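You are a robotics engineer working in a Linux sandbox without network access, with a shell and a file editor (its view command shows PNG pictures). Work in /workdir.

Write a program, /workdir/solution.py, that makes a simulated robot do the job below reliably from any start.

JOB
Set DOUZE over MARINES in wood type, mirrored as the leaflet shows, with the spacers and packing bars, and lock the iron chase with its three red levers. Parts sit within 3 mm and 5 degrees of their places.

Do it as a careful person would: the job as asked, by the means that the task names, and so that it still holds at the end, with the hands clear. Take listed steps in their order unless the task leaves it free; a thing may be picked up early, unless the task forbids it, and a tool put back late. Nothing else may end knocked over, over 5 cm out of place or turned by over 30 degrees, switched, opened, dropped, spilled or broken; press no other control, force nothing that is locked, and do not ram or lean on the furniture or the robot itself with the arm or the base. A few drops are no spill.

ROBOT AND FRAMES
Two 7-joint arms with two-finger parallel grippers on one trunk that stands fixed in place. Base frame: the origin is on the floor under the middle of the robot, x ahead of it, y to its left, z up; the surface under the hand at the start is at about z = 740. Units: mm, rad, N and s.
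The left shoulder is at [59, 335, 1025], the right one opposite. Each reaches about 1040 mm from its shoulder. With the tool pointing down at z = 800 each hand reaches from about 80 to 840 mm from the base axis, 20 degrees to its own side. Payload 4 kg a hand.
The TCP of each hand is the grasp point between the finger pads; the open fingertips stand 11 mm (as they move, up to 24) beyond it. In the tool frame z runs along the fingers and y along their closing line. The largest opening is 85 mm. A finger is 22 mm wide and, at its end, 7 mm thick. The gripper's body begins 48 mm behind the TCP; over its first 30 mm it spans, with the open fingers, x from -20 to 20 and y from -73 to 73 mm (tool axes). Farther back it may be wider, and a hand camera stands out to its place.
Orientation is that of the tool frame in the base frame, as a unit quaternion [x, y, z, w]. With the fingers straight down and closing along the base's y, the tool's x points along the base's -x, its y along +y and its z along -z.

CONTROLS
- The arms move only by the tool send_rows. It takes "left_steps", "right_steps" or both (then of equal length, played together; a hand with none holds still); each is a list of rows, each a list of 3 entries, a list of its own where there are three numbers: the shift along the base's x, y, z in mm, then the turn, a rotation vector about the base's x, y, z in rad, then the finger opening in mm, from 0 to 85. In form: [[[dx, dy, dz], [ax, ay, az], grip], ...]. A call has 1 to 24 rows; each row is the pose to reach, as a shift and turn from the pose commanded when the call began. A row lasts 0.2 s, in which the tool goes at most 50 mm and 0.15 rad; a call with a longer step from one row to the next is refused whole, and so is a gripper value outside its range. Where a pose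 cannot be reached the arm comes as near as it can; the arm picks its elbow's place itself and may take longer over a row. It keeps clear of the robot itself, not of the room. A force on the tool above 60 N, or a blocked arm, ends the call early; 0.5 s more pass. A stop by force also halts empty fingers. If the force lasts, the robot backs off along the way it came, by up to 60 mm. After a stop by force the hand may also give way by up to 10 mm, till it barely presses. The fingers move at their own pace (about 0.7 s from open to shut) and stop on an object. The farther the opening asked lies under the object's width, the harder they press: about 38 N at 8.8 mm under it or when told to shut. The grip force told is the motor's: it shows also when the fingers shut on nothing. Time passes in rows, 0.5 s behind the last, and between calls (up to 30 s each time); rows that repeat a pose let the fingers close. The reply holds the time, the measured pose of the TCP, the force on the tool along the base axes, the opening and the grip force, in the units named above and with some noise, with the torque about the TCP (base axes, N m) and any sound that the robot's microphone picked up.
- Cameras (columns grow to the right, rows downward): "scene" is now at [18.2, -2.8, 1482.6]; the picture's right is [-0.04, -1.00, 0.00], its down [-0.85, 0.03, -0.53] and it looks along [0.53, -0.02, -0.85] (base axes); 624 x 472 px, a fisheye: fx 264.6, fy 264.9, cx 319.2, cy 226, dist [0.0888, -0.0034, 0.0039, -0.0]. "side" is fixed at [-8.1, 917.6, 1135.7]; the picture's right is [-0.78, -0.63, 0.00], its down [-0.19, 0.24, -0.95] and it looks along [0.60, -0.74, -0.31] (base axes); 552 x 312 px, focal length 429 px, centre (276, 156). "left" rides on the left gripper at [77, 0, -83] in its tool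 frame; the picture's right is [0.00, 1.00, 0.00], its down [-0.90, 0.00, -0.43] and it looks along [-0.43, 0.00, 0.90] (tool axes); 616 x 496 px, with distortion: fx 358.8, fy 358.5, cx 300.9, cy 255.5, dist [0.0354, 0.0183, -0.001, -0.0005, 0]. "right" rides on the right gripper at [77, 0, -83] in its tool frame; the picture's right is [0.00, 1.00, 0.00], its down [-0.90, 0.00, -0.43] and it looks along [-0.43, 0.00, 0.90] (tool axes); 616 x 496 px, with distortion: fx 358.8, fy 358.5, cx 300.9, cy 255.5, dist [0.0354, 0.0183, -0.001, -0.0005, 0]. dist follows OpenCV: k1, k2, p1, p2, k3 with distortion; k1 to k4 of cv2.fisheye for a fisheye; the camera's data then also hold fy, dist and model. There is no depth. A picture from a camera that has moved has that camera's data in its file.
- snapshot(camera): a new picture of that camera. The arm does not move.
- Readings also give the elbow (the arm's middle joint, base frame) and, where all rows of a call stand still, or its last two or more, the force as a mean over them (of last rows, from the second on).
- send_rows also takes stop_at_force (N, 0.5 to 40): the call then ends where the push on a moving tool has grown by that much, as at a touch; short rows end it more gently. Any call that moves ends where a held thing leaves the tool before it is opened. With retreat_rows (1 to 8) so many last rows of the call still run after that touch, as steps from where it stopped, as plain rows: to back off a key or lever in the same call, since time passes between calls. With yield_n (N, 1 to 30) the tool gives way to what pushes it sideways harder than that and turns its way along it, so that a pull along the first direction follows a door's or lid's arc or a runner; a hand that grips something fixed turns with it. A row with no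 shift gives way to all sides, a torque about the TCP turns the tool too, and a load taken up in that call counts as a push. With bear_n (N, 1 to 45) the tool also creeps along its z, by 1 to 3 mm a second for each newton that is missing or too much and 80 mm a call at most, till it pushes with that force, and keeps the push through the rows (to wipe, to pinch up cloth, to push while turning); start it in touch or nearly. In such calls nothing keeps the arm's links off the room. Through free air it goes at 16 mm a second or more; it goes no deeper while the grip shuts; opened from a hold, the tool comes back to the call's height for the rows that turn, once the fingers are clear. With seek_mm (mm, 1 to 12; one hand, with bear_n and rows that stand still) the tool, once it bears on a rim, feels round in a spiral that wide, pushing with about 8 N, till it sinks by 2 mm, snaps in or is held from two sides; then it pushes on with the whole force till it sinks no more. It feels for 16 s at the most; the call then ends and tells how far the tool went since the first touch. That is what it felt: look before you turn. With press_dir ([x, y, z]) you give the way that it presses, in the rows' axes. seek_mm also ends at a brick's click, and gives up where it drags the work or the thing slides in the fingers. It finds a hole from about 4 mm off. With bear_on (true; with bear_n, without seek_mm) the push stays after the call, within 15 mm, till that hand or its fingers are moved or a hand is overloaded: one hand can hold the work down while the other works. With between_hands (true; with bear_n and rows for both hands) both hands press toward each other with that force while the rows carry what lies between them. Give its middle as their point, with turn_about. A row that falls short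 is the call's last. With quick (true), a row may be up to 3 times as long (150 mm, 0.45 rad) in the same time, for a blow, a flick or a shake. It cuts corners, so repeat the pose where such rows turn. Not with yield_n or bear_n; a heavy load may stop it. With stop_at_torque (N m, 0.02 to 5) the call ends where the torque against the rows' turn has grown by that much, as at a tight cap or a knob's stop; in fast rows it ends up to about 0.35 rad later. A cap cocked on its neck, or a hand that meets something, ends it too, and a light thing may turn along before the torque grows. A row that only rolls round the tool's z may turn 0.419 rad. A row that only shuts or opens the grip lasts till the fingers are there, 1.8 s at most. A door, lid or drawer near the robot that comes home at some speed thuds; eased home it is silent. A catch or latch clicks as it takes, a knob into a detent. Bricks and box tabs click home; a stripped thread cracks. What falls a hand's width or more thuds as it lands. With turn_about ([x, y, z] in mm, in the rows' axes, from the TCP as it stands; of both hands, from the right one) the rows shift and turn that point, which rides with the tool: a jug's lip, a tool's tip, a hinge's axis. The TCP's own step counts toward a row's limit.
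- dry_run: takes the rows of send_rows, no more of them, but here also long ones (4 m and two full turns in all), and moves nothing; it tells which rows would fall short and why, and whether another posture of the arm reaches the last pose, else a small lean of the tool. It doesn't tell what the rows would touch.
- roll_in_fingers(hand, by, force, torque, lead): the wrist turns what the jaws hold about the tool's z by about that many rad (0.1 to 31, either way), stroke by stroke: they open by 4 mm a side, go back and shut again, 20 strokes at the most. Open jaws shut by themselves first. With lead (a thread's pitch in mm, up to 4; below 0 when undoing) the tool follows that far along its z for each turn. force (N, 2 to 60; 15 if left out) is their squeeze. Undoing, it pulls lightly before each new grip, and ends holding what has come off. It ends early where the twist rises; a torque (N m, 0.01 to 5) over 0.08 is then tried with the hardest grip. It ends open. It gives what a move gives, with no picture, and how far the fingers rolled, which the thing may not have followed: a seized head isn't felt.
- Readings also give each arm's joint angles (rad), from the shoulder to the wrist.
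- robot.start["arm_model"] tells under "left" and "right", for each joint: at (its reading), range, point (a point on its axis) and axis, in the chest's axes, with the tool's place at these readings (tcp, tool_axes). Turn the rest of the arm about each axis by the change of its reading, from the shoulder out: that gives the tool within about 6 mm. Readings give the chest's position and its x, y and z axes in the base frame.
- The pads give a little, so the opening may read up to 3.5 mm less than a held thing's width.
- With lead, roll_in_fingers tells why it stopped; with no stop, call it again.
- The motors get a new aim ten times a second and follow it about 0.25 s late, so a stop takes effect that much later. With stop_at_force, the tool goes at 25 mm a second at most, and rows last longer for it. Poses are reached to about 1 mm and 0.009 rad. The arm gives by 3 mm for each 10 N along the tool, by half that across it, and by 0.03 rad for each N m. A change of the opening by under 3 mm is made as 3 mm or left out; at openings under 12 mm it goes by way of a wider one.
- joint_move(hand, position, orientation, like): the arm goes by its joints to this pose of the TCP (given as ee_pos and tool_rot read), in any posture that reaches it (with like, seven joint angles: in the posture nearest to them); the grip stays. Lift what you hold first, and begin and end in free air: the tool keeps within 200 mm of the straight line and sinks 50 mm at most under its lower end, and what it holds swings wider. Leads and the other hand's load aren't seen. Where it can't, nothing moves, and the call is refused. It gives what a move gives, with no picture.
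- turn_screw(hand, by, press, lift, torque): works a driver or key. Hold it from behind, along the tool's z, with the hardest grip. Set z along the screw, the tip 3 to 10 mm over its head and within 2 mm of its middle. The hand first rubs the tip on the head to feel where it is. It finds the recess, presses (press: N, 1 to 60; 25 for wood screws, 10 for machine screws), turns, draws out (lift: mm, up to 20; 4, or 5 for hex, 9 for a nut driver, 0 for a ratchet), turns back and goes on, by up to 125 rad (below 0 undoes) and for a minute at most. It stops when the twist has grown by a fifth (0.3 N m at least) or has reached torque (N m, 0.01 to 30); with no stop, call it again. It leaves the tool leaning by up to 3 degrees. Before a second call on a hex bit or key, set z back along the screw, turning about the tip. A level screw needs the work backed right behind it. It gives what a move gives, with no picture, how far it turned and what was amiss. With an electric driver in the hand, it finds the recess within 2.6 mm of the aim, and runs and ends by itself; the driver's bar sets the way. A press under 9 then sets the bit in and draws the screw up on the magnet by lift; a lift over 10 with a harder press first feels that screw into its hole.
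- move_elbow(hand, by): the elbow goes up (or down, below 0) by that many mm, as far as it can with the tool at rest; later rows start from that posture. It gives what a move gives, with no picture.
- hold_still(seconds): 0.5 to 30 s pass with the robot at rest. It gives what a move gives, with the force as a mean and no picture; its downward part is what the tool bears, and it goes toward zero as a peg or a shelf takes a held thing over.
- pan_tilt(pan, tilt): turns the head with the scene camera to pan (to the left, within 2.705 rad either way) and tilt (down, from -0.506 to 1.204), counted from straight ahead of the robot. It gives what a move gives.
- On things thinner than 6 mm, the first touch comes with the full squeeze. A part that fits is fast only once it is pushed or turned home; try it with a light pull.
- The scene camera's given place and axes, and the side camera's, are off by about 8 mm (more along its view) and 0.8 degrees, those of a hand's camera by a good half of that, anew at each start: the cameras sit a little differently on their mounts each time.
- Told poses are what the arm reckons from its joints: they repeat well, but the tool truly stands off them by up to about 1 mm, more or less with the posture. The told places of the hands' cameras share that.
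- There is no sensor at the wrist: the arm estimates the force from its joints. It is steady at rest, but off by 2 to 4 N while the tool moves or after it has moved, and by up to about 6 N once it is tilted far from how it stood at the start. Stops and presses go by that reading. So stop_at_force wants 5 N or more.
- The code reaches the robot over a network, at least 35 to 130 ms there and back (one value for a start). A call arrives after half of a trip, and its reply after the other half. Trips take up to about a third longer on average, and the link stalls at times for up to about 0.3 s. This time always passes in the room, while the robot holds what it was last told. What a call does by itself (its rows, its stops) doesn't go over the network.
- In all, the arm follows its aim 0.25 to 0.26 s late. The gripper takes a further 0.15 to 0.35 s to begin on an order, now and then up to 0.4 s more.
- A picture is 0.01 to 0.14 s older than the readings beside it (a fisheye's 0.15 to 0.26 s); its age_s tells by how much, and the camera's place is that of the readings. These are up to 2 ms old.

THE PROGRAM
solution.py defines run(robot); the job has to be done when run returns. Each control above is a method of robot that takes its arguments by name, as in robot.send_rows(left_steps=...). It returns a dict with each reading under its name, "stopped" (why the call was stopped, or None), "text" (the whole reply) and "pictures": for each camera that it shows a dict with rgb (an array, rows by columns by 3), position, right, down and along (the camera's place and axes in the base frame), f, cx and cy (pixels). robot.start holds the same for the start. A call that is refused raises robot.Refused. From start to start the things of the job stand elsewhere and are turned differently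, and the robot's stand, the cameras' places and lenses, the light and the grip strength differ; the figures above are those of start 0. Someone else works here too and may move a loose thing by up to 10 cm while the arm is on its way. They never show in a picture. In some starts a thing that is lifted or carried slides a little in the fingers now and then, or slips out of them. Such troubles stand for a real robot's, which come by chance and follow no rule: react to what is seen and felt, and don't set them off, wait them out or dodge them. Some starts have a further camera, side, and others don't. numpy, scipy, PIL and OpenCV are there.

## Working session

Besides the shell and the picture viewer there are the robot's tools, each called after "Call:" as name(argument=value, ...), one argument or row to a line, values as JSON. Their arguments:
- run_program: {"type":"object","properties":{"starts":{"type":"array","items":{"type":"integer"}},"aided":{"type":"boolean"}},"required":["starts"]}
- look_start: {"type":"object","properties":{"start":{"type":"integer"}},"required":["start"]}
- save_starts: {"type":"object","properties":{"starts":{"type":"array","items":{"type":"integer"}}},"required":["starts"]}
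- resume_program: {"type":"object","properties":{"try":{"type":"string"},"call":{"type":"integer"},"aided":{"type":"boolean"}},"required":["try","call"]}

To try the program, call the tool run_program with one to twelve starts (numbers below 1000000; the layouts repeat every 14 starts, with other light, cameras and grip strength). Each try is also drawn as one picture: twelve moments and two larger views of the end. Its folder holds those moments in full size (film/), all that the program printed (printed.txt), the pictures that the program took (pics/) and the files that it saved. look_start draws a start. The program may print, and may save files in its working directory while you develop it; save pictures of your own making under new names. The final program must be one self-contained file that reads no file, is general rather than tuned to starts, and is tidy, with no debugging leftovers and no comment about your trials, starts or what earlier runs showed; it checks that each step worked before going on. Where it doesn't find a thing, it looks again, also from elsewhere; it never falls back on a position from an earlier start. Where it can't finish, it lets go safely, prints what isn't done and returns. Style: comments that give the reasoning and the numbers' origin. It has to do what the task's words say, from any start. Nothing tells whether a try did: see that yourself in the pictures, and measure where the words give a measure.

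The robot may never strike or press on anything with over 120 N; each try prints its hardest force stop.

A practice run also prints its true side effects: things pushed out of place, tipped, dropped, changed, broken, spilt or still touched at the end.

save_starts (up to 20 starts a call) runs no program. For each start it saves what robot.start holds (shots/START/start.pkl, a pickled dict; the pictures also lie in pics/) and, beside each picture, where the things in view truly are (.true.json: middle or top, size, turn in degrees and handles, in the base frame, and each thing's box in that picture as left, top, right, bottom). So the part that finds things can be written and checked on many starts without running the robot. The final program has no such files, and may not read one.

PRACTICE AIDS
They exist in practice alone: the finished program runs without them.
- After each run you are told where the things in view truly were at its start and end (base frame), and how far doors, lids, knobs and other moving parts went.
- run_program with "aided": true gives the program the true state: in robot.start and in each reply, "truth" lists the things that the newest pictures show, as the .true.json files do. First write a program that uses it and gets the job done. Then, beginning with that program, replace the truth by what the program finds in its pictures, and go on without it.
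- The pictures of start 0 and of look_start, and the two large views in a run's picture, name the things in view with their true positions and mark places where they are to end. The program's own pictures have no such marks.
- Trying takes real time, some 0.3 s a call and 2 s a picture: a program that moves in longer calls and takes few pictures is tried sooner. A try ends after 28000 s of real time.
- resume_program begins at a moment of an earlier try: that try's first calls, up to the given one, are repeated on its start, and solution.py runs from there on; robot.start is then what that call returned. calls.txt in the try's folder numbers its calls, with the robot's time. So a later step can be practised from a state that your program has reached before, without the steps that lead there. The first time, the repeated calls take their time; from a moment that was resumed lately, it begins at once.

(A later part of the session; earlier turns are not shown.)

```bash
cd /workdir && tail -n 12 src/i_job.py; cat src/z_dev.py; cat src/f_arm.py src/g_bench.py
```

```text
            if arm.tangled:
                arm.untangle()

    def persist(self, tries, step, *arguments):
        for attempt in range(tries):
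            try:
                return step(*arguments)
            except Setback as why:
                note("SETBACK", why)
                self.recover()
                if attempt == tries - 1:
                    raise Stuck(str(why)) from why


import pickle, time, os, copy
np.set_printoptions(precision=2, suppress=True, linewidth=160)
NOTES = open('notes.txt', 'w') if 'run_path' in __name__ else __import__('sys').stdout
CALLS = [0]
TEXTS = open('texts.txt' if 'run_path' in __name__ else '/dev/null', 'w')
def note(*a):
    print(*[round(float(x), 2) if isinstance(x, (float, np.floating)) else x for x in a], f'#{len(LOG) - 1} c{CALLS[0]}', file=NOTES, flush=True)

LOG = []
_look = Arm.look
def look(self):
    v = _look(self)
    LOG.append(dict(side=self.side, pose=self.pose, gap=self.gap, offset=self.offset.copy(), mount=self.mount, tint=self.tint, told=v.told))
    return v
Arm.look = look

class Counted:
    def __init__(s, r): s.r, s.start, s.Refused = r, r.start, r.Refused
    def __getattr__(s, name):
        def call(**k):
            CALLS[0] += 1
            out = getattr(s.r, name)(**k)
            text = out.get("text", "")
            TEXTS.write(f"--- {CALLS[0]} {name} " + " ".join(f"{a}={b[-1] if a.endswith('steps') else b} ({len(b) if a.endswith('steps') else ''})" for a, b in k.items()) + "\n" + text + "\n"); TEXTS.flush()
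            if (out.get("stopped") and "as was asked" not in out["stopped"]) or "sound" in text.lower() or "heard" in text.lower():
                note("    REPLY", out.get("stopped"), "|", [l for l in text.splitlines() if "sound" in l.lower() or "heard" in l.lower()])
            return out
        return call

def show(boxes):
    note(" | ".join(f"{b.kind} {b.centre[0]:.1f} {b.centre[1]:.1f} {np.degrees(yaw_of(b.pose)):.0f} @{b.seen_from:.0f}" for b in sorted(boxes, key=lambda b: b.kind)))

def run(robot):
    robot = Counted(robot); t0 = time.time()
    job = Job(robot)
    try:
        spots = job.get_bearings()
        job.survey(spots)
        show(job.bench.loose)
        job.compose()
        job.lock()
        for arm in job.arms:
            job.park(arm)
    except Exception as why:
        import traceback
        traceback.print_exc(file=NOTES); print("FAILED", repr(why))
    finally:
        note("END real", time.time() - t0, "cpu", time.process_time())
        b = job.bench
        keep = lambda x: {k: v for k, v in vars(x).items() if k != "slot"}
        pickle.dump(dict(log=LOG, chase=b.chase.pose, tall=[keep(x) for x in b.tall], loose=[keep(x) for x in b.loose],
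                         arms={a.side: (a.mount, a.tint, a.offset) for a in job.arms}), open("log.pkl", "wb"))

# --------------------------------------------------------------------- the arms

class Setback(Exception):
    """A step did not work; look again and try anew."""


class Stuck(Exception):
    """The job cannot be finished."""


# From the arm model: the two long links, and wrist joint to TCP.
UPPER_ARM, FOREARM, HAND_LENGTH = 420.8, 314.3, 309.5
# What dry runs allow with the elbow where the arm puts it, less a little: the wrist's
# distance from the shoulder, its bend, and the hand's twist from the arm's bearing.
STRETCH = (300.0, 716.0)
MOST_BEND = 1.85
TWIST = np.radians((8.0, 320.0))
# At rest an arm is drawn back to its side with the elbow up and a little out.
REST = (400.0, 0.35, TABLE_Z + 280, np.pi / 4)      # as a posture, see Arm
REST_JOINTS = [-0.9, 0.4, -0.65, 1.55, 0.25, 1.3, 2.3]
ROW_SHIFT, ROW_TURN = 45.0, 0.14        # just under what a row may do
NO_LOAD = np.zeros((0, 3))
ROWS_A_CALL = 22                        # keeps a call's whole turn under half a circle


def between(start, goal, step=ROW_SHIFT):
    """Poses along the straight way, no more than a step apart."""
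    way = goal[:3, 3] - start[:3, 3]
    swing = rotation_vector(goal @ inverse(start))
    count = int(max(np.linalg.norm(way) / step, np.linalg.norm(swing) / ROW_TURN)) + 1
    return [shift(*way * share) @ about(start[:3, 3], turn(*swing * share)) @ start
            for share in np.arange(1, count + 1) / count]


def through(start, *legs):
    """Poses along straight legs, each given as its goal and its step."""
    poses = [start]
    for goal, step in legs:
        poses += between(poses[-1], goal, step)
    return poses[1:]


def raised(pose, height):
    return shift(z=height) @ pose


class Arm:
    """One arm with its hand and camera. Poses are those of the TCP."""

    def __init__(self, robot, side):
        self.robot, self.side = robot, side
        self.sign = 1 if side == "left" else -1
        start = robot.start
        joints = np.array(start["arm_model"][side]["point"])
        self.shoulder = start["chest position"] + np.r_[joints[0, :2], joints[1, 2]]
        self.offset = np.zeros(3)       # true place less told place
        self.mount = np.eye(4)          # the camera's true seat in its told frame
        self.tint = None
        self.tangled = True             # until it is in a known posture and where it was sent
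        self.grip = OPEN
        self.load = NO_LOAD             # points on what the hand holds, in the tool frame
        self.troubles = []              # poses it was bound for when something went wrong
        self.read(start)
        self.camera = inverse(self.pose) @ View(start["pictures"][side]).told

    def read(self, reply):
        self.reply = reply
        self.gap = reply[f"{self.side}_finger_gap"]
        self.force = np.array(reply[f"{self.side}_ft_force"])

    @property
    def pose(self):
        pose = shift(*self.reply[f"{self.side}_ee_pos"] + self.offset)
        pose[:3, :3] = Rotation.from_quat(self.reply[f"{self.side}_tool_rot"]).as_matrix()
        return pose

    def look(self):
        picture = self.robot.snapshot(camera=self.side)["pictures"][self.side]
        picture = dict(picture, position=picture["position"] + self.offset)
        return View(picture, self.tint, self.mount, self.pose, self.gap)

    # A posture is a pose in terms of the arm: the wrist's distance and bearing from the
    # shoulder, the TCP's height, the hand's twist, and its lean in its own turned axes.
    # The way between two reachable postures is reachable too, and it keeps a held
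    # part level.

    def posture(self, pose):
        wrist = pose[:3, 3] - HAND_LENGTH * pose[:3, 2] - self.shoulder
        bearing = np.arctan2(wrist[1], wrist[0])
        hinge = np.cross([0, 0, -1.0], pose[:3, 2])
        lean = hinge * np.arccos(np.clip(-pose[2, 2], -1, 1)) / max(np.linalg.norm(hinge), 1e-9)
        yaw = yaw_of(turn(*-lean) @ pose @ DOWN)
        twist = wrap(self.sign * (yaw - bearing) - TWIST.mean()) + TWIST.mean()
        return np.array([np.hypot(*wrist[:2]), bearing, pose[2, 3], twist,
                         *apply(turn(z=-yaw), lean)[:2]])

    def pose_in(self, posture):
        radius, bearing, height, twist, *lean = posture
        pose = turn(z=bearing + self.sign * twist) @ turn(*lean) @ DOWN
        wrist = self.shoulder + radius * np.array([np.cos(bearing), np.sin(bearing), 0])
        return shift(*(wrist + HAND_LENGTH * pose[:3, 2])[:2], height) @ pose

    def reaches(self, *poses):
        for pose in poses:
            wrist = pose[:3, 3] - HAND_LENGTH * pose[:3, 2] - self.shoulder
            stretch = np.linalg.norm(wrist)
            _, bearing, _, twist, _, _ = self.posture(pose)
            if not (STRETCH[0] < stretch < STRETCH[1] and TWIST[0] < twist < TWIST[1]
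                    and -1.3 < self.sign * bearing < 1.4):
                return False
            slope = np.arcsin(wrist[2] / stretch) - np.arccos(
                (FOREARM ** 2 + stretch ** 2 - UPPER_ARM ** 2) / (2 * FOREARM * stretch))
            forearm = turn(z=bearing) @ turn(y=-slope)
            if np.arccos(forearm[:3, 0] @ pose[:3, 2]) > MOST_BEND:
                return False
        return True

    def misgivings(self, pose):
        """A cost that steers a new attempt away from those that have failed."""
        return 0.7 * sum(apart(raised(pose, (old - pose)[2, 3]), old) < 45 for old in self.troubles)

    def bulk(self):
        """Points on the hand and on what it holds, in the tool frame."""
        return np.vstack([hand_points(round(self.grip))[::7], self.load])

    def route(self, start, goal, obstacles):
        """Poses from start to goal that keep clear: directly, or else with the wrist drawn
        in to some distance and the hand lifted while it swings across."""
        points = self.bulk()
        first, last = self.posture(start), self.posture(goal)
        room = min(12.0, *(clearance(apply(end, points), obstacles) - 1 for end in (start, goal)))
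        for radius, lift in itertools.product((STRETCH[1], 560, 480, 400, 320), (0, 60, 130)):
            corners = [np.r_[min(end[0], radius), end[1], end[2] + lift, end[3:]] for end in (first, last)]
            path = [start]
            for begin, end in itertools.pairwise([first, *corners, last]):
                count = int(np.abs((end - begin) * [1, 700, 1, 300, 300, 300]).max() / 6)
                for pose in map(self.pose_in, np.linspace(begin, end, count)):
                    if (np.linalg.norm((pose - path[-1])[:3, 3]) > 0.8 * ROW_SHIFT or np.trace(
                            pose[:3, :3] @ path[-1][:3, :3].T) < 1 + 2 * np.cos(0.75 * ROW_TURN)):
                        path.append(pose)
            if self.reaches(*path[2:]) and all(
                    clearance(apply(pose, points), obstacles) > room for pose in path[1:]):
                return through(start, *((pose, ROW_SHIFT) for pose in [*path[1:], goal]))
        raise Setback("no clear way for the hand")

    @property
    def rest(self):
        return self.pose_in([REST[0], self.sign * REST[1], *REST[2:], 0, 0])

    def untangle(self):
        """To rest by the joints, in the one posture that the reach above holds for."""
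        self.read(self.robot.joint_move(
            hand=self.side, position=(self.rest[:3, 3] - self.offset).tolist(),
            orientation=Rotation.from_matrix(self.rest[:3, :3]).as_quat().tolist(), like=REST_JOINTS))
        self.tangled = False

    def play(self, poses, aim=None, **options):
        """Go through the poses. Gives the reason if the robot stopped on the way.

        Rows count from the pose last commanded. The measured one stands in for it,
        unless the hand is straining toward an aim."""
        for first in range(0, len(poses), ROWS_A_CALL):
            last, rows = self.pose if aim is None else aim, []
            for pose in poses[first:first + ROWS_A_CALL]:
                rows.append([(pose - last)[:3, 3].tolist(),
                             rotation_vector(pose @ inverse(last)).tolist(), float(self.grip)])
            self.read(self.robot.send_rows(**{f"{self.side}_steps": rows}, **options))
            if self.reply["stopped"]:
                return self.reply["stopped"]
            if aim is not None:
                aim = pose
            elif apart(self.pose, pose) > 16:
                self.tangled = True
                return "the arm fell short"
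        return None

    def follow(self, poses):
        """A way through free air. The last pose is held, so that the hand comes to rest."""
        stop = self.play([*poses, poses[-1]])
        if stop:
            raise Setback(stop)

    def move(self, *legs):
        self.follow(through(self.pose, *legs))

    def feel(self, force, *legs):
        """Go on until the push has grown by that force. Tells whether it did.

        A stop takes a little over a row to act, and each mm beyond a touch adds 3 to
        7 N, so short steps make a gentle touch."""
        stop = self.play(through(self.pose, *legs), stop_at_force=force)
        if stop and "force" not in stop and "blocked" not in stop:
            raise Setback(stop)
        return bool(stop)

    def set_grip(self, grip):
        self.grip = float(np.clip(grip, SHUT, OPEN))
        self.play([self.pose])

# ---------------------------------------------------------- what lies on the table

class Bench:
    """All that is known of the table: what stands, what lies loose and what is set."""

    def __init__(self, chase, tall, parts=()):
        self.chase, self.tall, self.parts = chase, tall, list(parts)

    @property
    def loose(self):
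        return [part for part in self.parts if not part.slot]

    @property
    def table_z(self):
        return self.chase.pose[2, 3] - STONE_HEIGHT

    @property
    def stone_z(self):
        return self.chase.pose[2, 3]

    def floor_under(self, point):
        on_stone = self.chase.stone().distance(np.array([[*point[:2], self.table_z + 10]]))[0] < 0
        return self.stone_z if on_stone else self.table_z

    def standing(self):
        return [*self.tall, self.chase.stone(), *self.chase.ironwork()]

    def things(self, without=None):
        return [box for box in self.standing() + self.parts if box is not without]

    def obstacles(self, floor, without=None):
        """What stands higher than a floor."""
        return [box for box in self.things(without) if box.top > floor + 1]

    def clutter(self, without=None):
        """What could hide a part or be taken for its wood."""
        return [box for box in self.things(without) if box.kind not in ("stone", "rail", "cam", "post")]

    def without(self, part):
        return Bench(self.chase, self.tall, [box for box in self.parts if box is not part])

    def swap(self, old, new):
        self.parts = [box for box in self.parts if box is not old] + ([new] if new else [])
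        return new

    def observe(self, view, floor, centre, radius):
        """Bring what is known of the table or the stone round a spot up to date."""
        here = [box for box in self.loose if self.floor_under(box.centre) == floor]
        known = [box for box in (self.things() if floor == self.table_z else self.clutter())
                 if box not in here]
        hidden = np.float32(view.outline(known))
        for old in here:
            top = old.surface(5.0)
            top = top[top[:, 2] > old.centre[2]]
            if (view.shows(top).all() and not view.sample(hidden, top).any()
                    and view.sample(view.wood, top).mean() < 0.12):
                self.swap(old, None)
        parts, strays = find_parts(view, floor, known, centre, radius)
        for new in parts + strays:
            if self.floor_under(new.centre) != floor or not self.chase.within_work_area(new.centre):
                continue
            rivals = [old for old in self.loose if old in here and overlap(old, new)]
            # A nearer look counts for more, and a long bar for more than a piece of it,
            # as long as this picture does not gainsay them.
            if not any(old.kind != "wood" and (new.kind == "wood" or old.seen_from < 0.8 * new.seen_from
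                                               or max(old.size) > 2 * max(new.size))
                       and (new.seen_from == np.inf or Window(view, old).likeness(old.pose) > 0.6)
                       for old in rivals):
                self.parts = [box for box in self.parts if box not in rivals] + [new]
```

```bash
cd /workdir && cat src/d_vision.py
```

```text
# --------------------------------------------------------------------- pictures

class View:
    """A picture with its lens distortion taken out, and where it was taken from."""

    def __init__(self, picture, tint=None, mount=np.eye(4), tool=None, gap=OPEN):
        fx, cx, cy = picture["f"], picture["cx"], picture["cy"]
        lens = np.array([[fx, 0, cx], [0, picture.get("fy", fx), cy], [0, 0, 1]])
        dist = np.array(picture.get("dist", np.zeros(5)), float)
        size = picture["rgb"].shape[1::-1]
        if picture.get("model") == "fisheye":
            # Straightened, the middle of a fisheye picture takes a larger canvas.
            size = (2 * size[0], 2 * size[1])
            self.lens = np.array([[1.5 * fx, 0, 2 * cx], [0, 1.5 * fx, 2 * cy], [0, 0, 1]])
            maps = cv2.fisheye.initUndistortRectifyMap(lens, dist, np.eye(3), self.lens, size,
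                                                       cv2.CV_32FC1)
        else:
            self.lens = lens
            maps = cv2.initUndistortRectifyMap(lens, dist, None, lens, size, cv2.CV_32FC1)
        self.rgb = cv2.remap(np.asarray(picture["rgb"], np.float32), *maps, cv2.INTER_LINEAR,
                             borderMode=cv2.BORDER_REPLICATE)
        self.told = shift(*picture["position"])
        axes = np.stack([picture["right"], picture["down"], picture["along"]], 1)
        self.told[:3, :3] = Rotation.from_matrix(axes).as_matrix()
        self.pose = self.told @ mount

        # Free: within the picture and not hidden by the hand's own fingers.
        inside = cv2.remap(np.ones(picture["rgb"].shape[:2], np.uint8), *maps, cv2.INTER_NEAREST)
        self.free = cv2.erode(inside, np.ones((7, 7), np.uint8), borderValue=0)
        if tool is not None:
            fingers = [box.at(tool @ box.pose) for box in finger_boxes(round(gap))]
            self.free &= 1 - self.outline(fingers, grow=6)

        logs = np.log(cv2.GaussianBlur(self.rgb, (0, 0), 0.6) + 6)
        self.light = logs.mean(2)
        self.ratios = logs[..., :1] - logs[..., [2, 1]]
        self.balance(np.zeros(2) if tint is None else tint)

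    def balance(self, tint):
        """Red over blue, as a logarithm, does not change with shade. Counted from the
        table's own (the tint), stone and ink give up to 0.2 and wood 0.3 to 0.8.
        Red less blue, the glow, is near zero off wood too, and blurs without a bias."""
        self.warmth, self.redness = np.moveaxis(self.ratios - tint, -1, 0).astype(np.float32)
        self.glow = self.rgb[..., 0] - np.float32(np.exp(tint[0] + 0.1)) * self.rgb[..., 2]
        self.wood = (np.clip((self.warmth - 0.15) / 0.3, 0, 1)
                     * np.clip(cv2.GaussianBlur(self.glow, (0, 0), 1.0) / 8, 0, 1))

    def tints(self, points):
        return np.stack([self.sample(self.ratios[..., k], points[self.shows(points)])
                         for k in (0, 1)], 1)

    @property
    def eye(self):
        return self.pose[:3, 3]

    def project(self, points):
        seen = (np.asarray(points, float) - self.eye) @ self.pose[:3, :3]
        depth = np.maximum(seen[..., 2:], 5.0)
        return seen[..., :2] / depth * self.lens.diagonal()[:2] + self.lens[:2, 2]

    def pixels_per_mm(self, point):
        return self.lens[0, 0] / max((point - self.eye) @ self.pose[:3, 2], 5.0)

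    def sample(self, image, points):
        pixels = self.project(points)
        return map_coordinates(image, [pixels[..., 1], pixels[..., 0]], order=1, output=float)

    def shows(self, points):
        return self.sample(self.free, points) > 0.99

    def outline(self, boxes, grow=0):
        """A mask of the boxes' silhouettes, grown by some pixels."""
        mask = np.zeros_like(self.free)
        for box in boxes:
            hull = cv2.convexHull(np.round(self.project(box.corners())).astype(np.int32))
            cv2.fillConvexPoly(mask, hull, 1)
        return cv2.dilate(mask, np.ones((2 * grow + 1,) * 2, np.uint8))

    def plan(self, image, corner, shape, step=1.0):
        """The image as a map of a level plane: from the corner (x, y, z) on, columns run
        along x and rows along y."""
        plane = np.array([[step, 0, corner[0]], [0, step, corner[1]], [0, 0, corner[2]]], float)
        plane[:, 2] -= self.eye
        seen = self.pose[:3, :3].T @ plane
        flat = cv2.warpPerspective(image, self.lens @ seen, shape,
                                   flags=cv2.INTER_LINEAR | cv2.WARP_INVERSE_MAP)
        ahead = (seen[2, 0] * np.arange(shape[0]) + seen[2, 1] * np.arange(shape[1])[:, None]
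                 + seen[2, 2]) > 0
        return flat * ahead


def correlation(first, second, weight):
    total = weight.sum() + 1e-6
    first = first - (first * weight).sum() / total
    second = second - (second * weight).sum() / total
    spread = np.sqrt((first ** 2 * weight).sum() * (second ** 2 * weight).sum())
    return float((first * second * weight).sum() / (spread + 1e-6))


COLOUR_BLUR = 1.15      # px: colour is this much softer than a drawn edge
# A box's six faces as corner numbers; the last is the one that carries a letter.
BOX_FACES = ([0, 1, 3, 2], [4, 5, 7, 6], [0, 1, 5, 4], [2, 3, 7, 6], [0, 2, 6, 4], [1, 3, 7, 5])


class Window:
    """The piece of a view round one part, in which that part is drawn and compared."""

    def __init__(self, view, part, others=()):
        self.view, self.part = view, part
        self.scale = view.pixels_per_mm(part.centre)
        pixels = view.project(part.corners())
        limit = np.array(view.free.shape[::-1])
        self.low = np.clip(pixels.min(0) - 12 * self.scale, 0, limit - 8).astype(int)
        self.high = np.clip(pixels.max(0) + 12 * self.scale, self.low + 8, limit).astype(int)
        self.cut = np.s_[self.low[1]:self.high[1], self.low[0]:self.high[0]]
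        self.fine = 4 if np.prod(self.high - self.low) < 40000 else 2
        self.seen = view.glow[self.cut]
        self.body = CORNERS * part.size
        self.body[1::2, 2] -= RELIEF * (part.kind in GLYPHS)

        # Where a neighbour shows, this part's edge does not. Only a taller
        # neighbour, though, can cover this part's top.
        taller = [box for box in others if box.top > part.top + 2]
        own_top = self.draw(part.pose, [*(self.normals(part.pose)[:, 2] > 0.7), 1]) > 0.5
        hidden = (view.outline(others, grow=2)[self.cut] > 0) & ~own_top
        hidden |= view.outline(taller, grow=2)[self.cut] > 0
        self.usable = (view.free[self.cut] * ~hidden).astype(np.float32)

    @staticmethod
    def normals(pose):
        return np.array([side * axis for axis in pose[:3, :3].T for side in (-1, 1)])

    def draw(self, pose, shades):
        """The part, with a shade for each face and one for the ink. It is drawn finer
        than the picture, to get the share of each pixel."""
        shape = self.high - self.low
        canvas = np.zeros(shape[::-1] * self.fine, np.float32)

        def fill(outlines, shade):
            pixels = [(self.view.project(points) - self.low + 0.5) * self.fine - 0.5
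                      for points in outlines]
            cv2.fillPoly(canvas, [np.int32(np.round(16 * p)) for p in pixels], float(shade), shift=4)
        corners = apply(pose, self.body)
        facing = [(self.view.eye - corners[face[0]]) @ normal > 0
                  for face, normal in zip(BOX_FACES, self.normals(pose))]
        for face, shade in itertools.compress(zip(BOX_FACES, shades), facing):
            fill([corners[face]], shade)
        if self.part.kind in GLYPHS and facing[-1]:
            # The raised letter's flanks are inked too.
            for z in self.part.size[2] / 2 - np.linspace(0, RELIEF, 3):
                fill([apply(pose, np.c_[outline, np.full(len(outline), z)])
                      for outline in GLYPHS[self.part.kind]], shades[-1])
        return cv2.resize(canvas, shape, interpolation=cv2.INTER_AREA)

    def drawn(self, pose, shades):
        return cv2.GaussianBlur(self.draw(pose, shades), (0, 0), COLOUR_BLUR)

    def near(self, pose, margin):
        """Weights: the usable pixels on the part and within a margin (mm) of it."""
        outside = np.uint8(self.draw(pose, np.ones(7)) < 0.5)
        away = cv2.distanceTransform(outside, cv2.DIST_L2, 3)
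        return self.usable * (away < margin * self.scale + 1)

    def usual_shades(self, pose):
        """Against a face that looks up, the sides glow about 0.65 and the ink 0.15."""
        return np.r_[0.65 + 0.35 * np.maximum(self.normals(pose)[:, 2], 0), 0.15]

    def shades(self, pose):
        """The shades as this picture has them, within what light and shadow can do."""
        used, usual = self.near(pose, 4) > 0, self.usual_shades(pose)
        layers = np.stack([self.drawn(pose, unit)[used] for unit in np.eye(7)], 1)
        terms = np.c_[layers @ usual, layers, np.ones(len(layers))].astype(float)
        damping = np.diag([1e-6] + [4 * self.scale ** 2] * 7 + [1e-6])
        solved = np.linalg.solve(terms.T @ terms + damping, terms.T @ self.seen[used])
        return usual + np.clip(solved[1:8] / max(solved[0], 3), -0.3, [0.4] * 6 + [0.2])

    def fit(self, pose, motion, freedoms, blurs):
        """Move the drawn part onto the seen one, by Gauss-Newton from coarse to fine.

        motion(pose, amounts) gives the moved pose; a unit of each amount should be
        about a millimetre. What the picture does not tell stays as it was."""
        for blur in blurs:
            weight = self.near(pose, 3 + 1.5 * blur)
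            used = weight > 0
            if used.sum() < 50:
                break
            shades = self.usual_shades(pose) if blur > 1 else self.shades(pose)

            def soft(image):
                return cv2.GaussianBlur(image * weight, (0, 0), blur * self.scale)[used]
            seen, level = soft(self.seen), soft(np.float32(1))
            for _ in range(5):
                drawn = soft(self.drawn(pose, shades))
                slopes = [(soft(self.drawn(motion(pose, 0.4 * unit), shades)) - drawn) / 0.4
                          for unit in np.eye(freedoms)]
                terms = np.stack(slopes + [drawn, level], 1).astype(float)
                damping = np.diag([0.01 * self.scale ** 2] * freedoms + [1e-6, 1e-6])
                solved = np.linalg.solve(terms.T @ terms + damping, terms.T @ seen)
                amounts = np.clip(solved[:freedoms] / max(solved[freedoms], 3), -3, 3)
                pose = motion(pose, amounts)
                if np.abs(amounts).max() < 0.1 * blur:
                    break
        return pose

    def likeness(self, pose):
        """How well the picture agrees with the drawn part: 1 at best."""
        weight = self.near(pose, 4)
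        if weight.sum() < 50:
            return 0.0
        return correlation(cv2.GaussianBlur(self.seen, (0, 0), 0.7),
                           cv2.GaussianBlur(self.drawn(pose, self.shades(pose)), (0, 0), 0.7), weight)

    def share_shown(self):
        points = self.part.surface(6.0)
        return self.view.shows(points[points[:, 2] > self.part.centre[2]]).mean()


def slide(pose, amounts):
    """The three freedoms of a part that lies flat."""
    return shift(amounts[0], amounts[1]) @ about(pose[:3, 3], turn(z=amounts[2] / 30)) @ pose


def lying(kind, x, y, floor, yaw, attitude=np.eye(4)):
    part = part_at(kind, turn(z=yaw) @ attitude)
    return part.at(shift(x, y, floor + part.height / 2) @ part.pose)


def match(view, part, others=(), blurs=(3.0, 1.5, 0.4)):
    """The part, slid to where the view shows it, and a score from 0 to 1."""
    window = Window(view, part, others)
    found = part.at(window.fit(part.pose, slide, 3, blurs))
    found.seen_from = np.linalg.norm(view.eye - found.centre)
    window = Window(view, found, others)
    if window.share_shown() < (0.45 if max(part.size) > 100 else 0.85):
        return found, 0.0
    return found, window.likeness(found.pose)


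PATCH = 25      # half the side of a letter's template, mm: the widest block's half diagonal


@functools.lru_cache(maxsize=None)
def letter_bank():
    """Every letter's face at every 10 degrees, at 1 px a mm, with the block's mask."""
    names, faces, masks = [], [], []
    for letter, yaw in itertools.product(GLYPHS, np.radians(np.arange(0, 360, 10))):
        def drawn(outlines):
            canvas = np.zeros((8 * PATCH,) * 2, np.uint8)
            corners = [(o @ turn(z=yaw)[:2, :2].T + PATCH + 0.5) * 4 for o in outlines]
            cv2.fillPoly(canvas, [c.astype(np.int32) for c in corners], 255)
            return cv2.resize(canvas, (2 * PATCH,) * 2, interpolation=cv2.INTER_AREA) / 255
        mask = drawn([(CORNERS * SIZES[letter])[[0, 2, 6, 4], :2]])
        face = 1 - cv2.GaussianBlur(drawn(GLYPHS[letter]), (0, 0), 1.0)
        face = (face - (face * mask).sum() / mask.sum()) * mask
        names.append((letter, yaw))
        faces.append(face.ravel() / np.linalg.norm(face))
        masks.append(mask.ravel())
    return names, np.float32(faces).T, np.float32(masks).T


def read_letter(view, x, y, floor, others=()):
    """The letter that lies face up within 8 mm of a spot, and its score."""
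    names, faces, masks = letter_bank()
    corner = np.array([x - PATCH - 8, y - PATCH - 8, floor + SIZES["E"][2] - 1])
    glow = view.plan(view.glow, corner, (2 * PATCH + 16,) * 2)
    patches = np.lib.stride_tricks.sliding_window_view(cv2.GaussianBlur(glow, (0, 0), 1.0),
                                                       (2 * PATCH,) * 2)[::2, ::2]
    rows = patches.reshape(-1, 4 * PATCH ** 2)
    spread = rows ** 2 @ masks - (rows @ masks) ** 2 / masks.sum(0)
    scores = rows @ faces / np.sqrt(np.maximum(spread, 0) + 100)
    best, tried = (None, 0.0), []
    for index in np.argsort(-scores.max(0)):
        letter, yaw = names[index]
        if len(tried) == 5 or scores[:, index].max() < max(0.4, scores.max() - 0.2):
            break
        if any(name == letter and abs(wrap(yaw - other)) < 0.7 for name, other in tried):
            continue
        tried.append((letter, yaw))
        row, column = np.unravel_index(scores[:, index].argmax(), patches.shape[:2])
        guess = lying(letter, x - 8 + 2 * column, y - 8 + 2 * row, floor, yaw)
        best = max(best, match(view, guess, others, (1.5, 0.4)), key=lambda pair: pair[1])
    return best


def plain_guesses(view, centre, length, yaw, floor):
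    """Spacers and bars that a patch of bare wood of this length could be."""
    # Red over green against red over blue: bars give 0.44, spacers 0.54, the strip 0.75.
    spot = centre + [[dx, dy, 0] for dx in (-2, 0, 2) for dy in (-2, 0, 2)]
    hue = view.sample(view.redness, spot).mean() / max(view.sample(view.warmth, spot).mean(), 0.1)
    if length > 130:
        kind, turns = "strip" if hue > 0.58 else "long bar", [0]
    elif length > 70:
        kind, turns = "short bar", [np.pi / 2]
    else:
        kind, turns = "spacer", np.arange(4) * np.pi / 4 if hue > 0.46 else []
    return [lying(kind, *centre[:2], floor, yaw + extra) for extra in turns]


GOOD_MATCH = 0.9


def find_parts(view, floor, known, centre, radius):
    """What lies on a level floor in this view, apart from the known boxes.

    Returns the recognised parts, and the patches of wood that are none of them
    as boxes of kind "wood"."""
    corner = np.array([centre[0] - radius, centre[1] - radius, floor + 21])
    shape = (2 * radius,) * 2
    found = []

    def fits(part):
        return not any(overlap(part, other) for other in [*known, *found] if other.kind in SIZES)

    def unexplained(height):
        usable = view.free & (1 - view.outline([*known, *found], grow=3))
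        return [view.plan(image, [*corner[:2], floor + height], shape)
                for image in (view.wood * usable, np.float32(usable))]

    # A letter shows as a dent of ink in a patch of wood.
    wood, usable = unexplained(21)
    closed = cv2.morphologyEx(wood, cv2.MORPH_CLOSE,
                              cv2.getStructuringElement(cv2.MORPH_ELLIPSE, (21, 21)))
    ink = cv2.GaussianBlur((closed - wood) * usable, (0, 0), 9)
    while ink.max() > 0.05:
        row, column = np.unravel_index(ink.argmax(), ink.shape)
        part, score = read_letter(view, corner[0] + column, corner[1] + row, floor, [*known, *found])
        if score > GOOD_MATCH and fits(part):
            found.append(part)
            cv2.circle(ink, np.int32(part.centre[:2] - corner[:2]), 25, 0, -1)
        cv2.circle(ink, (column, row), 13, 0, -1)

    wood, usable = unexplained(10)
    patches = cv2.morphologyEx(np.uint8(wood > 0.4), cv2.MORPH_OPEN, np.ones((5, 5), np.uint8))
    # A patch may go on beyond the map or the picture, or behind something tall.
    shown = np.float32(view.free & (1 - view.outline([box for box in known if box.height > 50])))
    edge = cv2.erode(view.plan(shown, [*corner[:2], floor + 10], shape), np.ones((11, 11), np.uint8),
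                     borderValue=0) < 0.5
    strays = []
    for outline in cv2.findContours(patches, cv2.RETR_EXTERNAL, cv2.CHAIN_APPROX_NONE)[0]:
        middle, (length, width), degrees = cv2.minAreaRect(outline)
        if length < width:
            length, width, degrees = width, length, degrees + 90
        if not 250 < cv2.contourArea(outline) < 9000:       # less is a chip or an ink stain
            continue
        spot = np.array([*(corner[:2] + middle), floor + 10])
        whole = not edge[outline[:, 0, 1], outline[:, 0, 0]].any()
        guesses = plain_guesses(view, spot, length, np.radians(degrees), floor) if whole else []
        part, score = max((match(view, guess, [*known, *found]) for guess in guesses),
                          key=lambda pair: pair[1], default=(None, 0.0))
        if score > GOOD_MATCH and fits(part):
            found.append(part)
        else:
            strays.append(Box("wood", shift(*spot[:2], floor + 12) @ turn(z=np.radians(degrees)),
                              (length, width, 24), seen_from=np.linalg.norm(view.eye - spot)
                              if whole else np.inf))
    return found, strays
```

```bash
cd /workdir && cat src/e_chase.py; cut -c1-160 src/b_glyphs.py; cat v/mc1.txt; cat t_mc.py; cat rp.py; cat t_see.py
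```

```text
# -------------------------------------------------------- the chase and the room

def frame_round(us, vs, z, margin=0.0, count=12):
    """Points round a rectangle, set out by a margin, and the outward normal at each."""
    points, normals = [], []
    for axis, side in itertools.product((0, 1), (0, 1)):
        point, normal = np.full((count, 3), float(z)), np.zeros((count, 3))
        normal[:, axis] = 2 * side - 1
        point[:, axis] = (us, vs)[axis][side] + margin * normal[0, axis]
        point[:, 1 - axis] = np.interp(np.linspace(0.08, 0.92, count), (0, 1), (us, vs)[1 - axis])
        points.append(point)
        normals.append(normal)
    return np.vstack(points), np.vstack(normals)


def find_pattern(view, bright, dark, guess, spread):
    """The level pose, within a spread (x, y, yaw) of a guess, that lays the bright points
    on light and the dark points on dark. Also gives their correlation there."""
    points = np.vstack([bright, dark])
    signs = np.r_[np.ones(len(bright)) / len(bright), -np.ones(len(dark)) / len(dark)]
    signs /= np.linalg.norm(signs)
    step = np.array([8.0, 8.0, 0.06])       # well within the width of a rail, also at its ends
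    for _ in range(3):
        light = cv2.GaussianBlur(view.light, (0, 0), 0.4 * step[0] * view.pixels_per_mm(guess[:3, 3]))
        xs, ys, yaws = (np.arange(-s, s + d / 2, d) for s, d in zip(spread, step))
        moves = np.array(list(itertools.product(xs, ys, [0])))
        best, start = -1.0, guess
        for yaw in yaws:
            turned = start @ turn(z=yaw)
            seen = view.sample(light, apply(turned, points) + moves[:, None])
            scores = seen @ signs / (seen.std(1) + 0.1) / np.sqrt(len(points))
            if scores.max() > best:
                best, guess = scores.max(), shift(*moves[scores.argmax()]) @ turned
        spread, step = step, step / 3
    return guess, best


class Chase:
    """Where the chase lies and how far its levers are turned."""

    def __init__(self, pose):
        self.pose = pose
        self.turned = [0.0] * len(LEVERS)

    @classmethod
    def find(cls, view, guess, spread):
        """The dark iron frame on the pale stone, and a score for it."""
        inner = (0, INNER[0]), (0, INNER[1])
        bright = [frame_round(*inner, 0, -10)[0], frame_round(STONE[:2], STONE[2:], 0, -8)[0]]
        dark = [frame_round(*inner, RAIL_HEIGHT, RAIL_WIDTH / 2)[0],
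                frame_round(STONE[:2], STONE[2:], -STONE_HEIGHT, 25, 6)[0]]
        pose, score = find_pattern(view, np.vstack(bright), np.vstack(dark), guess, spread)
        return cls(pose), score

    @property
    def middle(self):
        return apply(self.pose, [INNER[0] / 2, INNER[1] / 2, 0])

    def within_work_area(self, point):
        away = (point - self.middle)[:2]
        return np.hypot(*away / WORK_AREA) < 1 and away[0] > -NEAR_EDGE

    def table_tint(self, views):
        """The colour of the table round the stone, to one camera."""
        table = apply(self.pose, frame_round(STONE[:2], STONE[2:], -STONE_HEIGHT, 28, 20)[0])
        return np.median(np.vstack([view.tints(table) for view in views]), axis=0)

    def lever_frame(self, index, turned):
        """On the stone at the pivot, with x along the lever."""
        pivot, direction = LEVERS[index]
        return self.pose @ shift(*pivot) @ turn(z=direction + turned)

    def lever(self, index, turned):
        return span("lever", self.lever_frame(index, turned), (0, LEVER_LENGTH),
                    (-LEVER_WIDTH / 2, LEVER_WIDTH / 2), (LEVER_TOP - 8, LEVER_TOP))

    def read_lever(self, view, index):
        """How far a lever is turned, by where its red lies, and how red it is there."""
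        angles = np.radians(np.arange(-30, 150, 0.5))
        top = np.array(list(itertools.product(np.linspace(16, 36, 9), (-2.5, 0, 2.5), [LEVER_TOP - 1])))
        red = np.array([view.sample(view.redness - view.warmth / 2, apply(
            self.lever_frame(index, angle), top)).mean() for angle in angles])
        weights = np.maximum(red - 0.7 * red.max(), 1e-9)
        return np.average(angles, weights=weights), red.max()

    def cam(self, index, turned):
        """The round cam, whose lobe leads the lever by a third of a turn, and its post."""
        frame = self.lever_frame(index, turned)
        lobe = frame @ turn(z=LEVER_SWING) @ shift(CAM_THROW)
        return [span("cam", lobe, *[(-CAM_RADIUS, CAM_RADIUS)] * 2, (0, CAM_HEIGHT), CAM_RADIUS),
                span("post", frame, *[(-POST_RADIUS, POST_RADIUS)] * 2, (0, LEVER_TOP), POST_RADIUS)]

    def stone(self):
        return span("stone", self.pose, STONE[:2], STONE[2:], (-STONE_HEIGHT, 0))

    def rails(self):
        (u, v), w = INNER, RAIL_WIDTH
        return [span("rail", self.pose, us, vs, (0, RAIL_HEIGHT)) for us, vs in (
            ((-w, u + w), (-w, 0)), ((-w, u + w), (v, v + w)), ((-w, 0), (0, v)), ((u, u + w), (0, v)))]

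    def ironwork(self):
        return self.rails() + [box for index, turned in enumerate(self.turned)
                               for box in (self.lever(index, turned), *self.cam(index, turned))]


def find_leaflet(view, chase):
    """The white board behind the chase, as a box that takes in its prop, and a score."""
    def on_board(margin):
        points = frame_round((0, LEAFLET_SLOPE), (-LEAFLET_WIDTH / 2, LEAFLET_WIDTH / 2), 0, margin)[0]
        return apply(slope, points)
    slope = turn(y=LEAFLET_LEAN - np.pi / 2)
    guess = shift(*chase.middle + [230, 0, -STONE_HEIGHT])
    foot, score = find_pattern(view, np.vstack([on_board(-7), on_board(-25)]),
                               np.vstack([on_board(12), on_board(35)]), guess, (150, 350, 0.45))
    # The scene camera places it within about 20 mm.
    return span("leaflet", foot @ slope, (0, LEAFLET_SLOPE + 10),
                (-LEAFLET_WIDTH / 2 - 10, LEAFLET_WIDTH / 2 + 10), (-120, 10)), score


def find_patches(view, chase, leaflet):
    """The wood-coloured patches on the table, in the head's picture: spots where parts may
    lie, and boxes for broad patches out in the far corners, such as the pencil pot."""
    view.balance(chase.table_tint([view]))
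    corner = chase.middle - [400, 800, STONE_HEIGHT - 10]
    free = 1 - view.outline([chase.stone(), *chase.ironwork(), leaflet])
    wood = np.uint8(view.plan(view.wood * free, corner, (400, 533), 3) > 0.25)
    wood = cv2.morphologyEx(wood, cv2.MORPH_CLOSE, np.ones((3, 3), np.uint8))
    spots, tall = [], []
    for outline in cv2.findContours(wood, cv2.RETR_EXTERNAL, cv2.CHAIN_APPROX_NONE)[0]:
        points = corner + 3 * np.c_[outline[:, 0], np.zeros(len(outline))]
        area = 9 * cv2.contourArea(outline)
        middle = points.mean(0)
        if chase.within_work_area(middle):
            # Parts that lie close together run into one broad patch.
            spots += [] if area < 150 else [middle] if area < 6500 else [
                point for point in points[::40] if chase.within_work_area(point)]
        elif 6500 < area < 50000 and middle[0] > chase.middle[0]:
            # A tall thing's picture is drawn out away from the camera; its foot is nearest.
            rays = points - [*view.eye[:2], corner[2]]
            nearest = rays[np.linalg.norm(rays, axis=1).argmin()]
            foot = np.r_[view.eye[:2], corner[2]] + nearest * (1 + 35 / np.linalg.norm(nearest))
            tall.append(span("pot", shift(*foot), (-65, 65), (-65, 65), (-10, 230), 65))
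    return spots, tall


def chase_edges():
    """Points on the top edges of stone and rails, the normals that point off their solid,
    and whether the picture gets lighter (1) or darker (-1) that way."""
    inner = (0, INNER[0]), (0, INNER[1])
    outer = [(low - RAIL_WIDTH, high + RAIL_WIDTH) for low, high in inner]
    points, normals = zip(frame_round(STONE[:2], STONE[2:], 0, count=20),
                          frame_round(*outer, RAIL_HEIGHT, count=20),
                          frame_round(*inner, RAIL_HEIGHT, count=20))
    return (np.vstack(points), np.vstack([normals[0], normals[1], -normals[2]]),
            np.repeat([-1, 1, 1], len(points[0])))


def calibrate(views, chase_pose):
    """The camera's true seat on its hand and the chase's pose, from views all round it.

    Only edges that are seen against what lies behind them are used, as they are sharp
    whatever the light. Also gives the median misfit in pixels."""
    points, normals, lighter = chase_edges()
    greys = [cv2.GaussianBlur(view.rgb.mean(2), (0, 0), 0.7) for view in views]

    def unpack(values):
        mount = shift(*values[:3]) @ turn(*values[3:6] / 500)
        for view in views:
            view.pose = view.told @ mount
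        return mount, chase_pose @ shift(*values[6:8]) @ turn(z=values[8] / 500)

    def edges_in(view, grey, pose, reach):
        spots, outward = apply(pose, points), normals @ pose[:3, :3].T
        offsets = np.arange(-reach, reach + 0.1, 0.2)
        lines = spots[:, None] + offsets[:, None] * outward[:, None]
        along = np.cross(outward, [0, 0, 1.0])[:, None]
        slope = np.gradient(sum(view.sample(grey, lines + k * along) for k in (-1.5, 0, 1.5)), axis=1)
        slope *= lighter[:, None] / 3 / 0.2
        peak = slope.argmax(1)
        good = (((view.eye - spots) * outward).sum(1) < 0) & view.shows(lines).all(1)
        good &= (slope.max(1) > 4) & (peak > 0) & (peak < len(offsets) - 1)
        seen = lines[good, peak[good]]
        pixels = view.project(seen)
        tangent = view.project(seen + along[good, 0]) - pixels
        return good, pixels, tangent[:, ::-1] * [1, -1] / np.linalg.norm(tangent, axis=1)[:, None]

    def misfit(values, edges):
        spots = apply(unpack(values)[1], points)
        return np.concatenate([((view.project(spots[good]) - pixels) * across).sum(1)
                               for view, (good, pixels, across) in zip(views, edges)] + [values / 10])

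    values = np.zeros(9)
    for reach in (11, 7, 4, 2.5, 2.5):
        pose = unpack(values)[1]
        edges = [edges_in(view, grey, pose, reach) for view, grey in zip(views, greys)]
        fit = least_squares(misfit, values, args=(edges,), loss="cauchy", f_scale=reach / 4)
        values = fit.x
    enough = len(fit.fun) > 50 * len(views)
    return (*unpack(values), np.median(np.abs(fit.fun)) if enough else np.inf)
# The letters' faces, traced from close pictures: u, v pairs in tenths of a mm from
# the block's middle. A bar sets off the outline of a counter.
FACES = {
    "A": "-43,-156 42,-156 127,156 50,157 36,115 -38,115 -53,157 -125,156 | 4,-69 12,41 -16,37",
    "C": "-23,154 -68,133 -92,103 -110,45 -112,1 -109,-51 -89,-108 -65,-135 -35,-154 25,-155 "
         "66,-135 89,-108 104,-72 109,-28 45,-26 32,-67 10,-81 -16,-79 -29,-63 -38,-36 -40,21 "
         "-34,54 -20,77 2,82 37,64 48,27 102,29 109,34 106,68 89,113 58,143 25,154",
    "D": "50,-143 74,-126 94,-103 112,-58 116,-7 112,50 96,97 69,132 30,150 -8,156 -118,156 "
         "-120,121 -120,-156 15,-154 | -4,-75 -31,-75 -38,-71 -39,51 -32,78 -2,80 28,62 38,29 "
         "36,-35 25,-62",
    "E": "-92,-157 88,-156 87,-82 -23,-74 -22,-47 71,-40 71,33 -24,38 -21,74 90,82 89,156 "
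         "-91,155",
    "I": "-47,-153 47,-153 47,153 -47,153",
    "M": "-151,-153 -40,-153 6,2 44,-153 151,-154 152,152 71,151 73,-29 33,152 -37,152 -77,-26 "
         "-69,152 -149,155",
    "N": "-121,-155 -54,-155 45,-19 51,-155 120,-155 121,155 54,155 -45,19 -51,155 -120,155",
    "O": "34,-153 69,-138 94,-115 113,-85 123,-33 122,36 109,88 80,128 58,143 25,154 -26,153 "
         "-65,139 -90,117 -109,87 -124,23 -116,-65 -99,-102 -70,-135 -44,-147 -12,-156 | 5,-82 "
         "-18,-81 -35,-66 -44,-50 -49,15 -34,59 -22,73 -5,84 27,77 43,52 48,24 45,-44 23,-77",
    "P": "63,-148 92,-114 108,-72 107,-26 88,20 71,37 51,51 -29,58 -32,154 -107,156 -111,99 "
         "-111,-158 25,-158 | 15,-78 -29,-82 -26,-25 15,-26 25,-60",
    "R": "68,-145 95,-115 107,-76 107,-44 99,-17 78,16 66,23 68,35 112,155 32,154 -13,48 "
         "-36,45 -41,154 -115,155 -116,-155 40,-154 | -37,-81 -35,-54 -39,-35 -35,-29 22,-33 "
         "27,-61 20,-81 -12,-83",
    "S": "21,-155 52,-143 80,-121 95,-91 94,-56 35,-52 29,-57 24,-73 4,-83 -14,-79 -24,-65 "
         "12,-42 34,-38 57,-30 84,-7 104,33 101,86 85,123 52,149 24,156 -30,153 -71,134 "
         "-86,120 -100,86 -102,49 -47,47 -30,55 -27,75 -19,81 14,84 33,66 11,51 -50,30 -83,4 "
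         "-99,-37 -98,-89 -82,-125 -56,-144 -21,-156",
    "U": "110,-156 109,65 92,109 62,140 16,155 -34,153 -73,137 -95,112 -113,61 -114,-156 "
         "-43,-156 -42,40 -32,64 -19,76 1,81 24,72 38,45 39,-142 46,-157",
    "Z": "-93,-156 93,-156 95,-128 6,77 97,84 97,156 -97,156 -99,128 -9,-77 -93,-84",
}
GLYPHS = {letter: [np.array([pair.split(",") for pair in outline.split()], float) / 10
                   for outline in text.split("|")] for letter, text in FACES.items()}

far Counter({1: 182, 2: 68})
"""random single-part placements round the chase: is there a plan?"""
from rp import *
d=pickle.load(open('shots/0/start.pkl','rb'))
class R: start=d
arms=[Arm(R,'left'),Arm(R,'right')]
seed,n,mode=int(sys.argv[1]),int(sys.argv[2]),sys.argv[3]
rng=np.random.default_rng(seed); slope=turn(y=LEAFLET_LEAN-np.pi/2); res=Counter()
def drop(B,kind,att=np.eye(4),near=None,far=False,gap=8):
    while True:
        p=B.chase.middle[:2]+rng.uniform([-340,-600],[330,600]) if near is None else near+rng.uniform(-110,110,2)
        r=np.hypot(*p)
        if r>1010 or p[0]<290 or far and r<800 or not B.chase.within_work_area(np.r_[p,750]): continue
        lf=B.tall[0]
        if p[0]>lf.centre[0]-110 and abs(p[1]-lf.centre[1])<235: continue
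        b=lying(kind,*p,740,rng.uniform(0,7),att)
        if clearance(b.surface(),B.things())>gap: return b
for k in range(n):
    ch=Chase(shift(rng.choice([654,704,754]),rng.choice([-44,-94,-144,-194]),760)@turn(z=np.pi/2))
    lf=span("leaflet",shift(ch.pose[0,3]+rng.uniform(155,170),ch.middle[1]+rng.uniform(-45,100),740)@slope,(0,LEAFLET_SLOPE+10),(-223,223),(-120,10))
    B=Bench(ch,[lf]); i=int(rng.choice([*range(17),7,15,15,16])); sl=SLOTS[i]
    B.parts=[replace(part_at(s.kind,s.pose(ch)),slot=s) for s in SLOTS[:i]]+[lying('C',*(ch.pose[:2,3]+[-145,383]),740,np.pi/2),lying('P',*(ch.pose[:2,3]+[-74,383]),740,np.pi/2)]
    att=np.eye(4)
    if mode=='tip':
        while True:
            att=[turn(x=np.pi/2),turn(y=np.pi/2),turn(x=np.pi)][rng.integers(3 if sl.kind in GLYPHS else 2)]
            if part_at(sl.kind,att).height<40: break
    part=B.swap(None,drop(B,sl.kind,att,far=mode=='far',gap=3))
    for j,s in enumerate(SLOTS[i+1:]): B.swap(None,drop(B,s.kind,near=part.centre[:2] if j<2 and mode=='near' else None,gap=3 if mode=='near' else 30))
    t0=time.time(); steps=[]; start=part
    try:
        for _ in range(6):
            t=plan_fetching(B,arms,[b for b in B.loose if b is part],sl); u=t.onward or t
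            lean=np.degrees(np.arccos(min(-t.pick[2,2],1)))
            t.arm.load=apply(t.hold,box_points(t.part.size,12.0)); t.arm.grip=t.width
            up=lambda a,p: raised(p,max(740+LIFT-apply(p,a.bulk())[:,2].min(),0))
            steps.append(f"{'H' if t.onward else ''}{'' if t.part is part else 'other '}{t.arm.side[0]} c{t.cost:.1f} l{lean:.0f} s{t.slant:.0f}")
            try: t.arm.route(up(t.arm,t.pick),up(t.arm,t.place),B.things(t.part))
            except Setback: steps[-1]+=' NOROUTE'
            t.arm.load=NO_LOAD
            try: t.arm.route(t.arm.rest,raised(t.pick,HOVER),B.things())
            except Setback: steps[-1]+=' NOROUTE0'
            new=B.swap(t.part,u.landed)
            if t.part is part: part=new
            if B.floor_under(part.centre)>750: break
        else: steps.append('LOOP')
    except Setback as why: steps.append('NOWAY')
    txt=' | '.join(steps); bad=any(w in txt for w in('NO','LOOP')); res['bad' if bad else len(steps)]+=1
    if bad or len(sys.argv)>4: print(k,sl.kind,start.centre.round(),'dir',np.degrees(np.arctan2(*start.pose[1::-1,np.argmax(start.size)])).round(),'chase',ch.pose[:2,3],'leaf',lf.centre[:2].round(),f'{time.time()-t0:.0f}s',txt,flush=True)
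print(mode,res)
"""replay helpers"""
import glob,os
from t_find import *
def mk(d): return Box(**d)
class Run:
        s.path=path; s.start=int(path.rstrip('/').split('start')[-1]); s.d=pickle.load(open(path+'/log.pkl','rb'))
        s.files=[f for f in sorted(glob.glob(path+'/pics/*.png'),key=lambda f:int(os.path.basename(f).split('_')[0])) if ('left' in f or 'right' in f) and '/000_' not in f]
        s.log=s.d['log']; s.chase=Chase(s.d['chase']); s.tall=[mk(b) for b in s.d.get('tall',[])]; s.loose=[mk(b) for b in s.d['loose']]
    def view(s,i):
        e=s.log[i]; P=load(s.files[i]); m,t,o=s.d['arms'][e['side']]; P['position']=P['position']+o
        return View(P,t,m,shift(*(o-e['offset']))@e['pose'],e['gap'])
    def truth(s): return [t.at(shift(z=s.chase.pose[2,3]-760)@t.pose) for t in truth(s.start%14)]
from rp import *
# t_see.py run:idx ... ; overlay of what find_parts makes of the table in these pictures
ims=[]
for a in sys.argv[1:]:
    p,i=a.split(':'); r=Run('runs/'+p); v=r.view(int(i)); B=Bench(r.chase,r.tall)
    c=v.eye+v.pose[:3,2]*(B.table_z-v.eye[2])/v.pose[2,2]
    F,S=find_parts(v,B.table_z,B.things(),c,300)
    print(a,[(b.kind,b.centre[:2].round()) for b in F],[(b.centre[:2].round(),np.round(b.size[:2]),round(b.seen_from,0)) for b in S])
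    im=overlay(v,S,(255,0,255),overlay(v,F)); im[v.free==0]//=2; ims.append(np.vstack([im,np.dstack([v.wood*255]*3).astype('u1')]))
im=np.hstack(ims); k=min(1,2000/im.shape[1]); Image.fromarray(cv2.resize(im,None,fx=k,fy=k,interpolation=cv2.INTER_AREA)).save('v/a.png')
```

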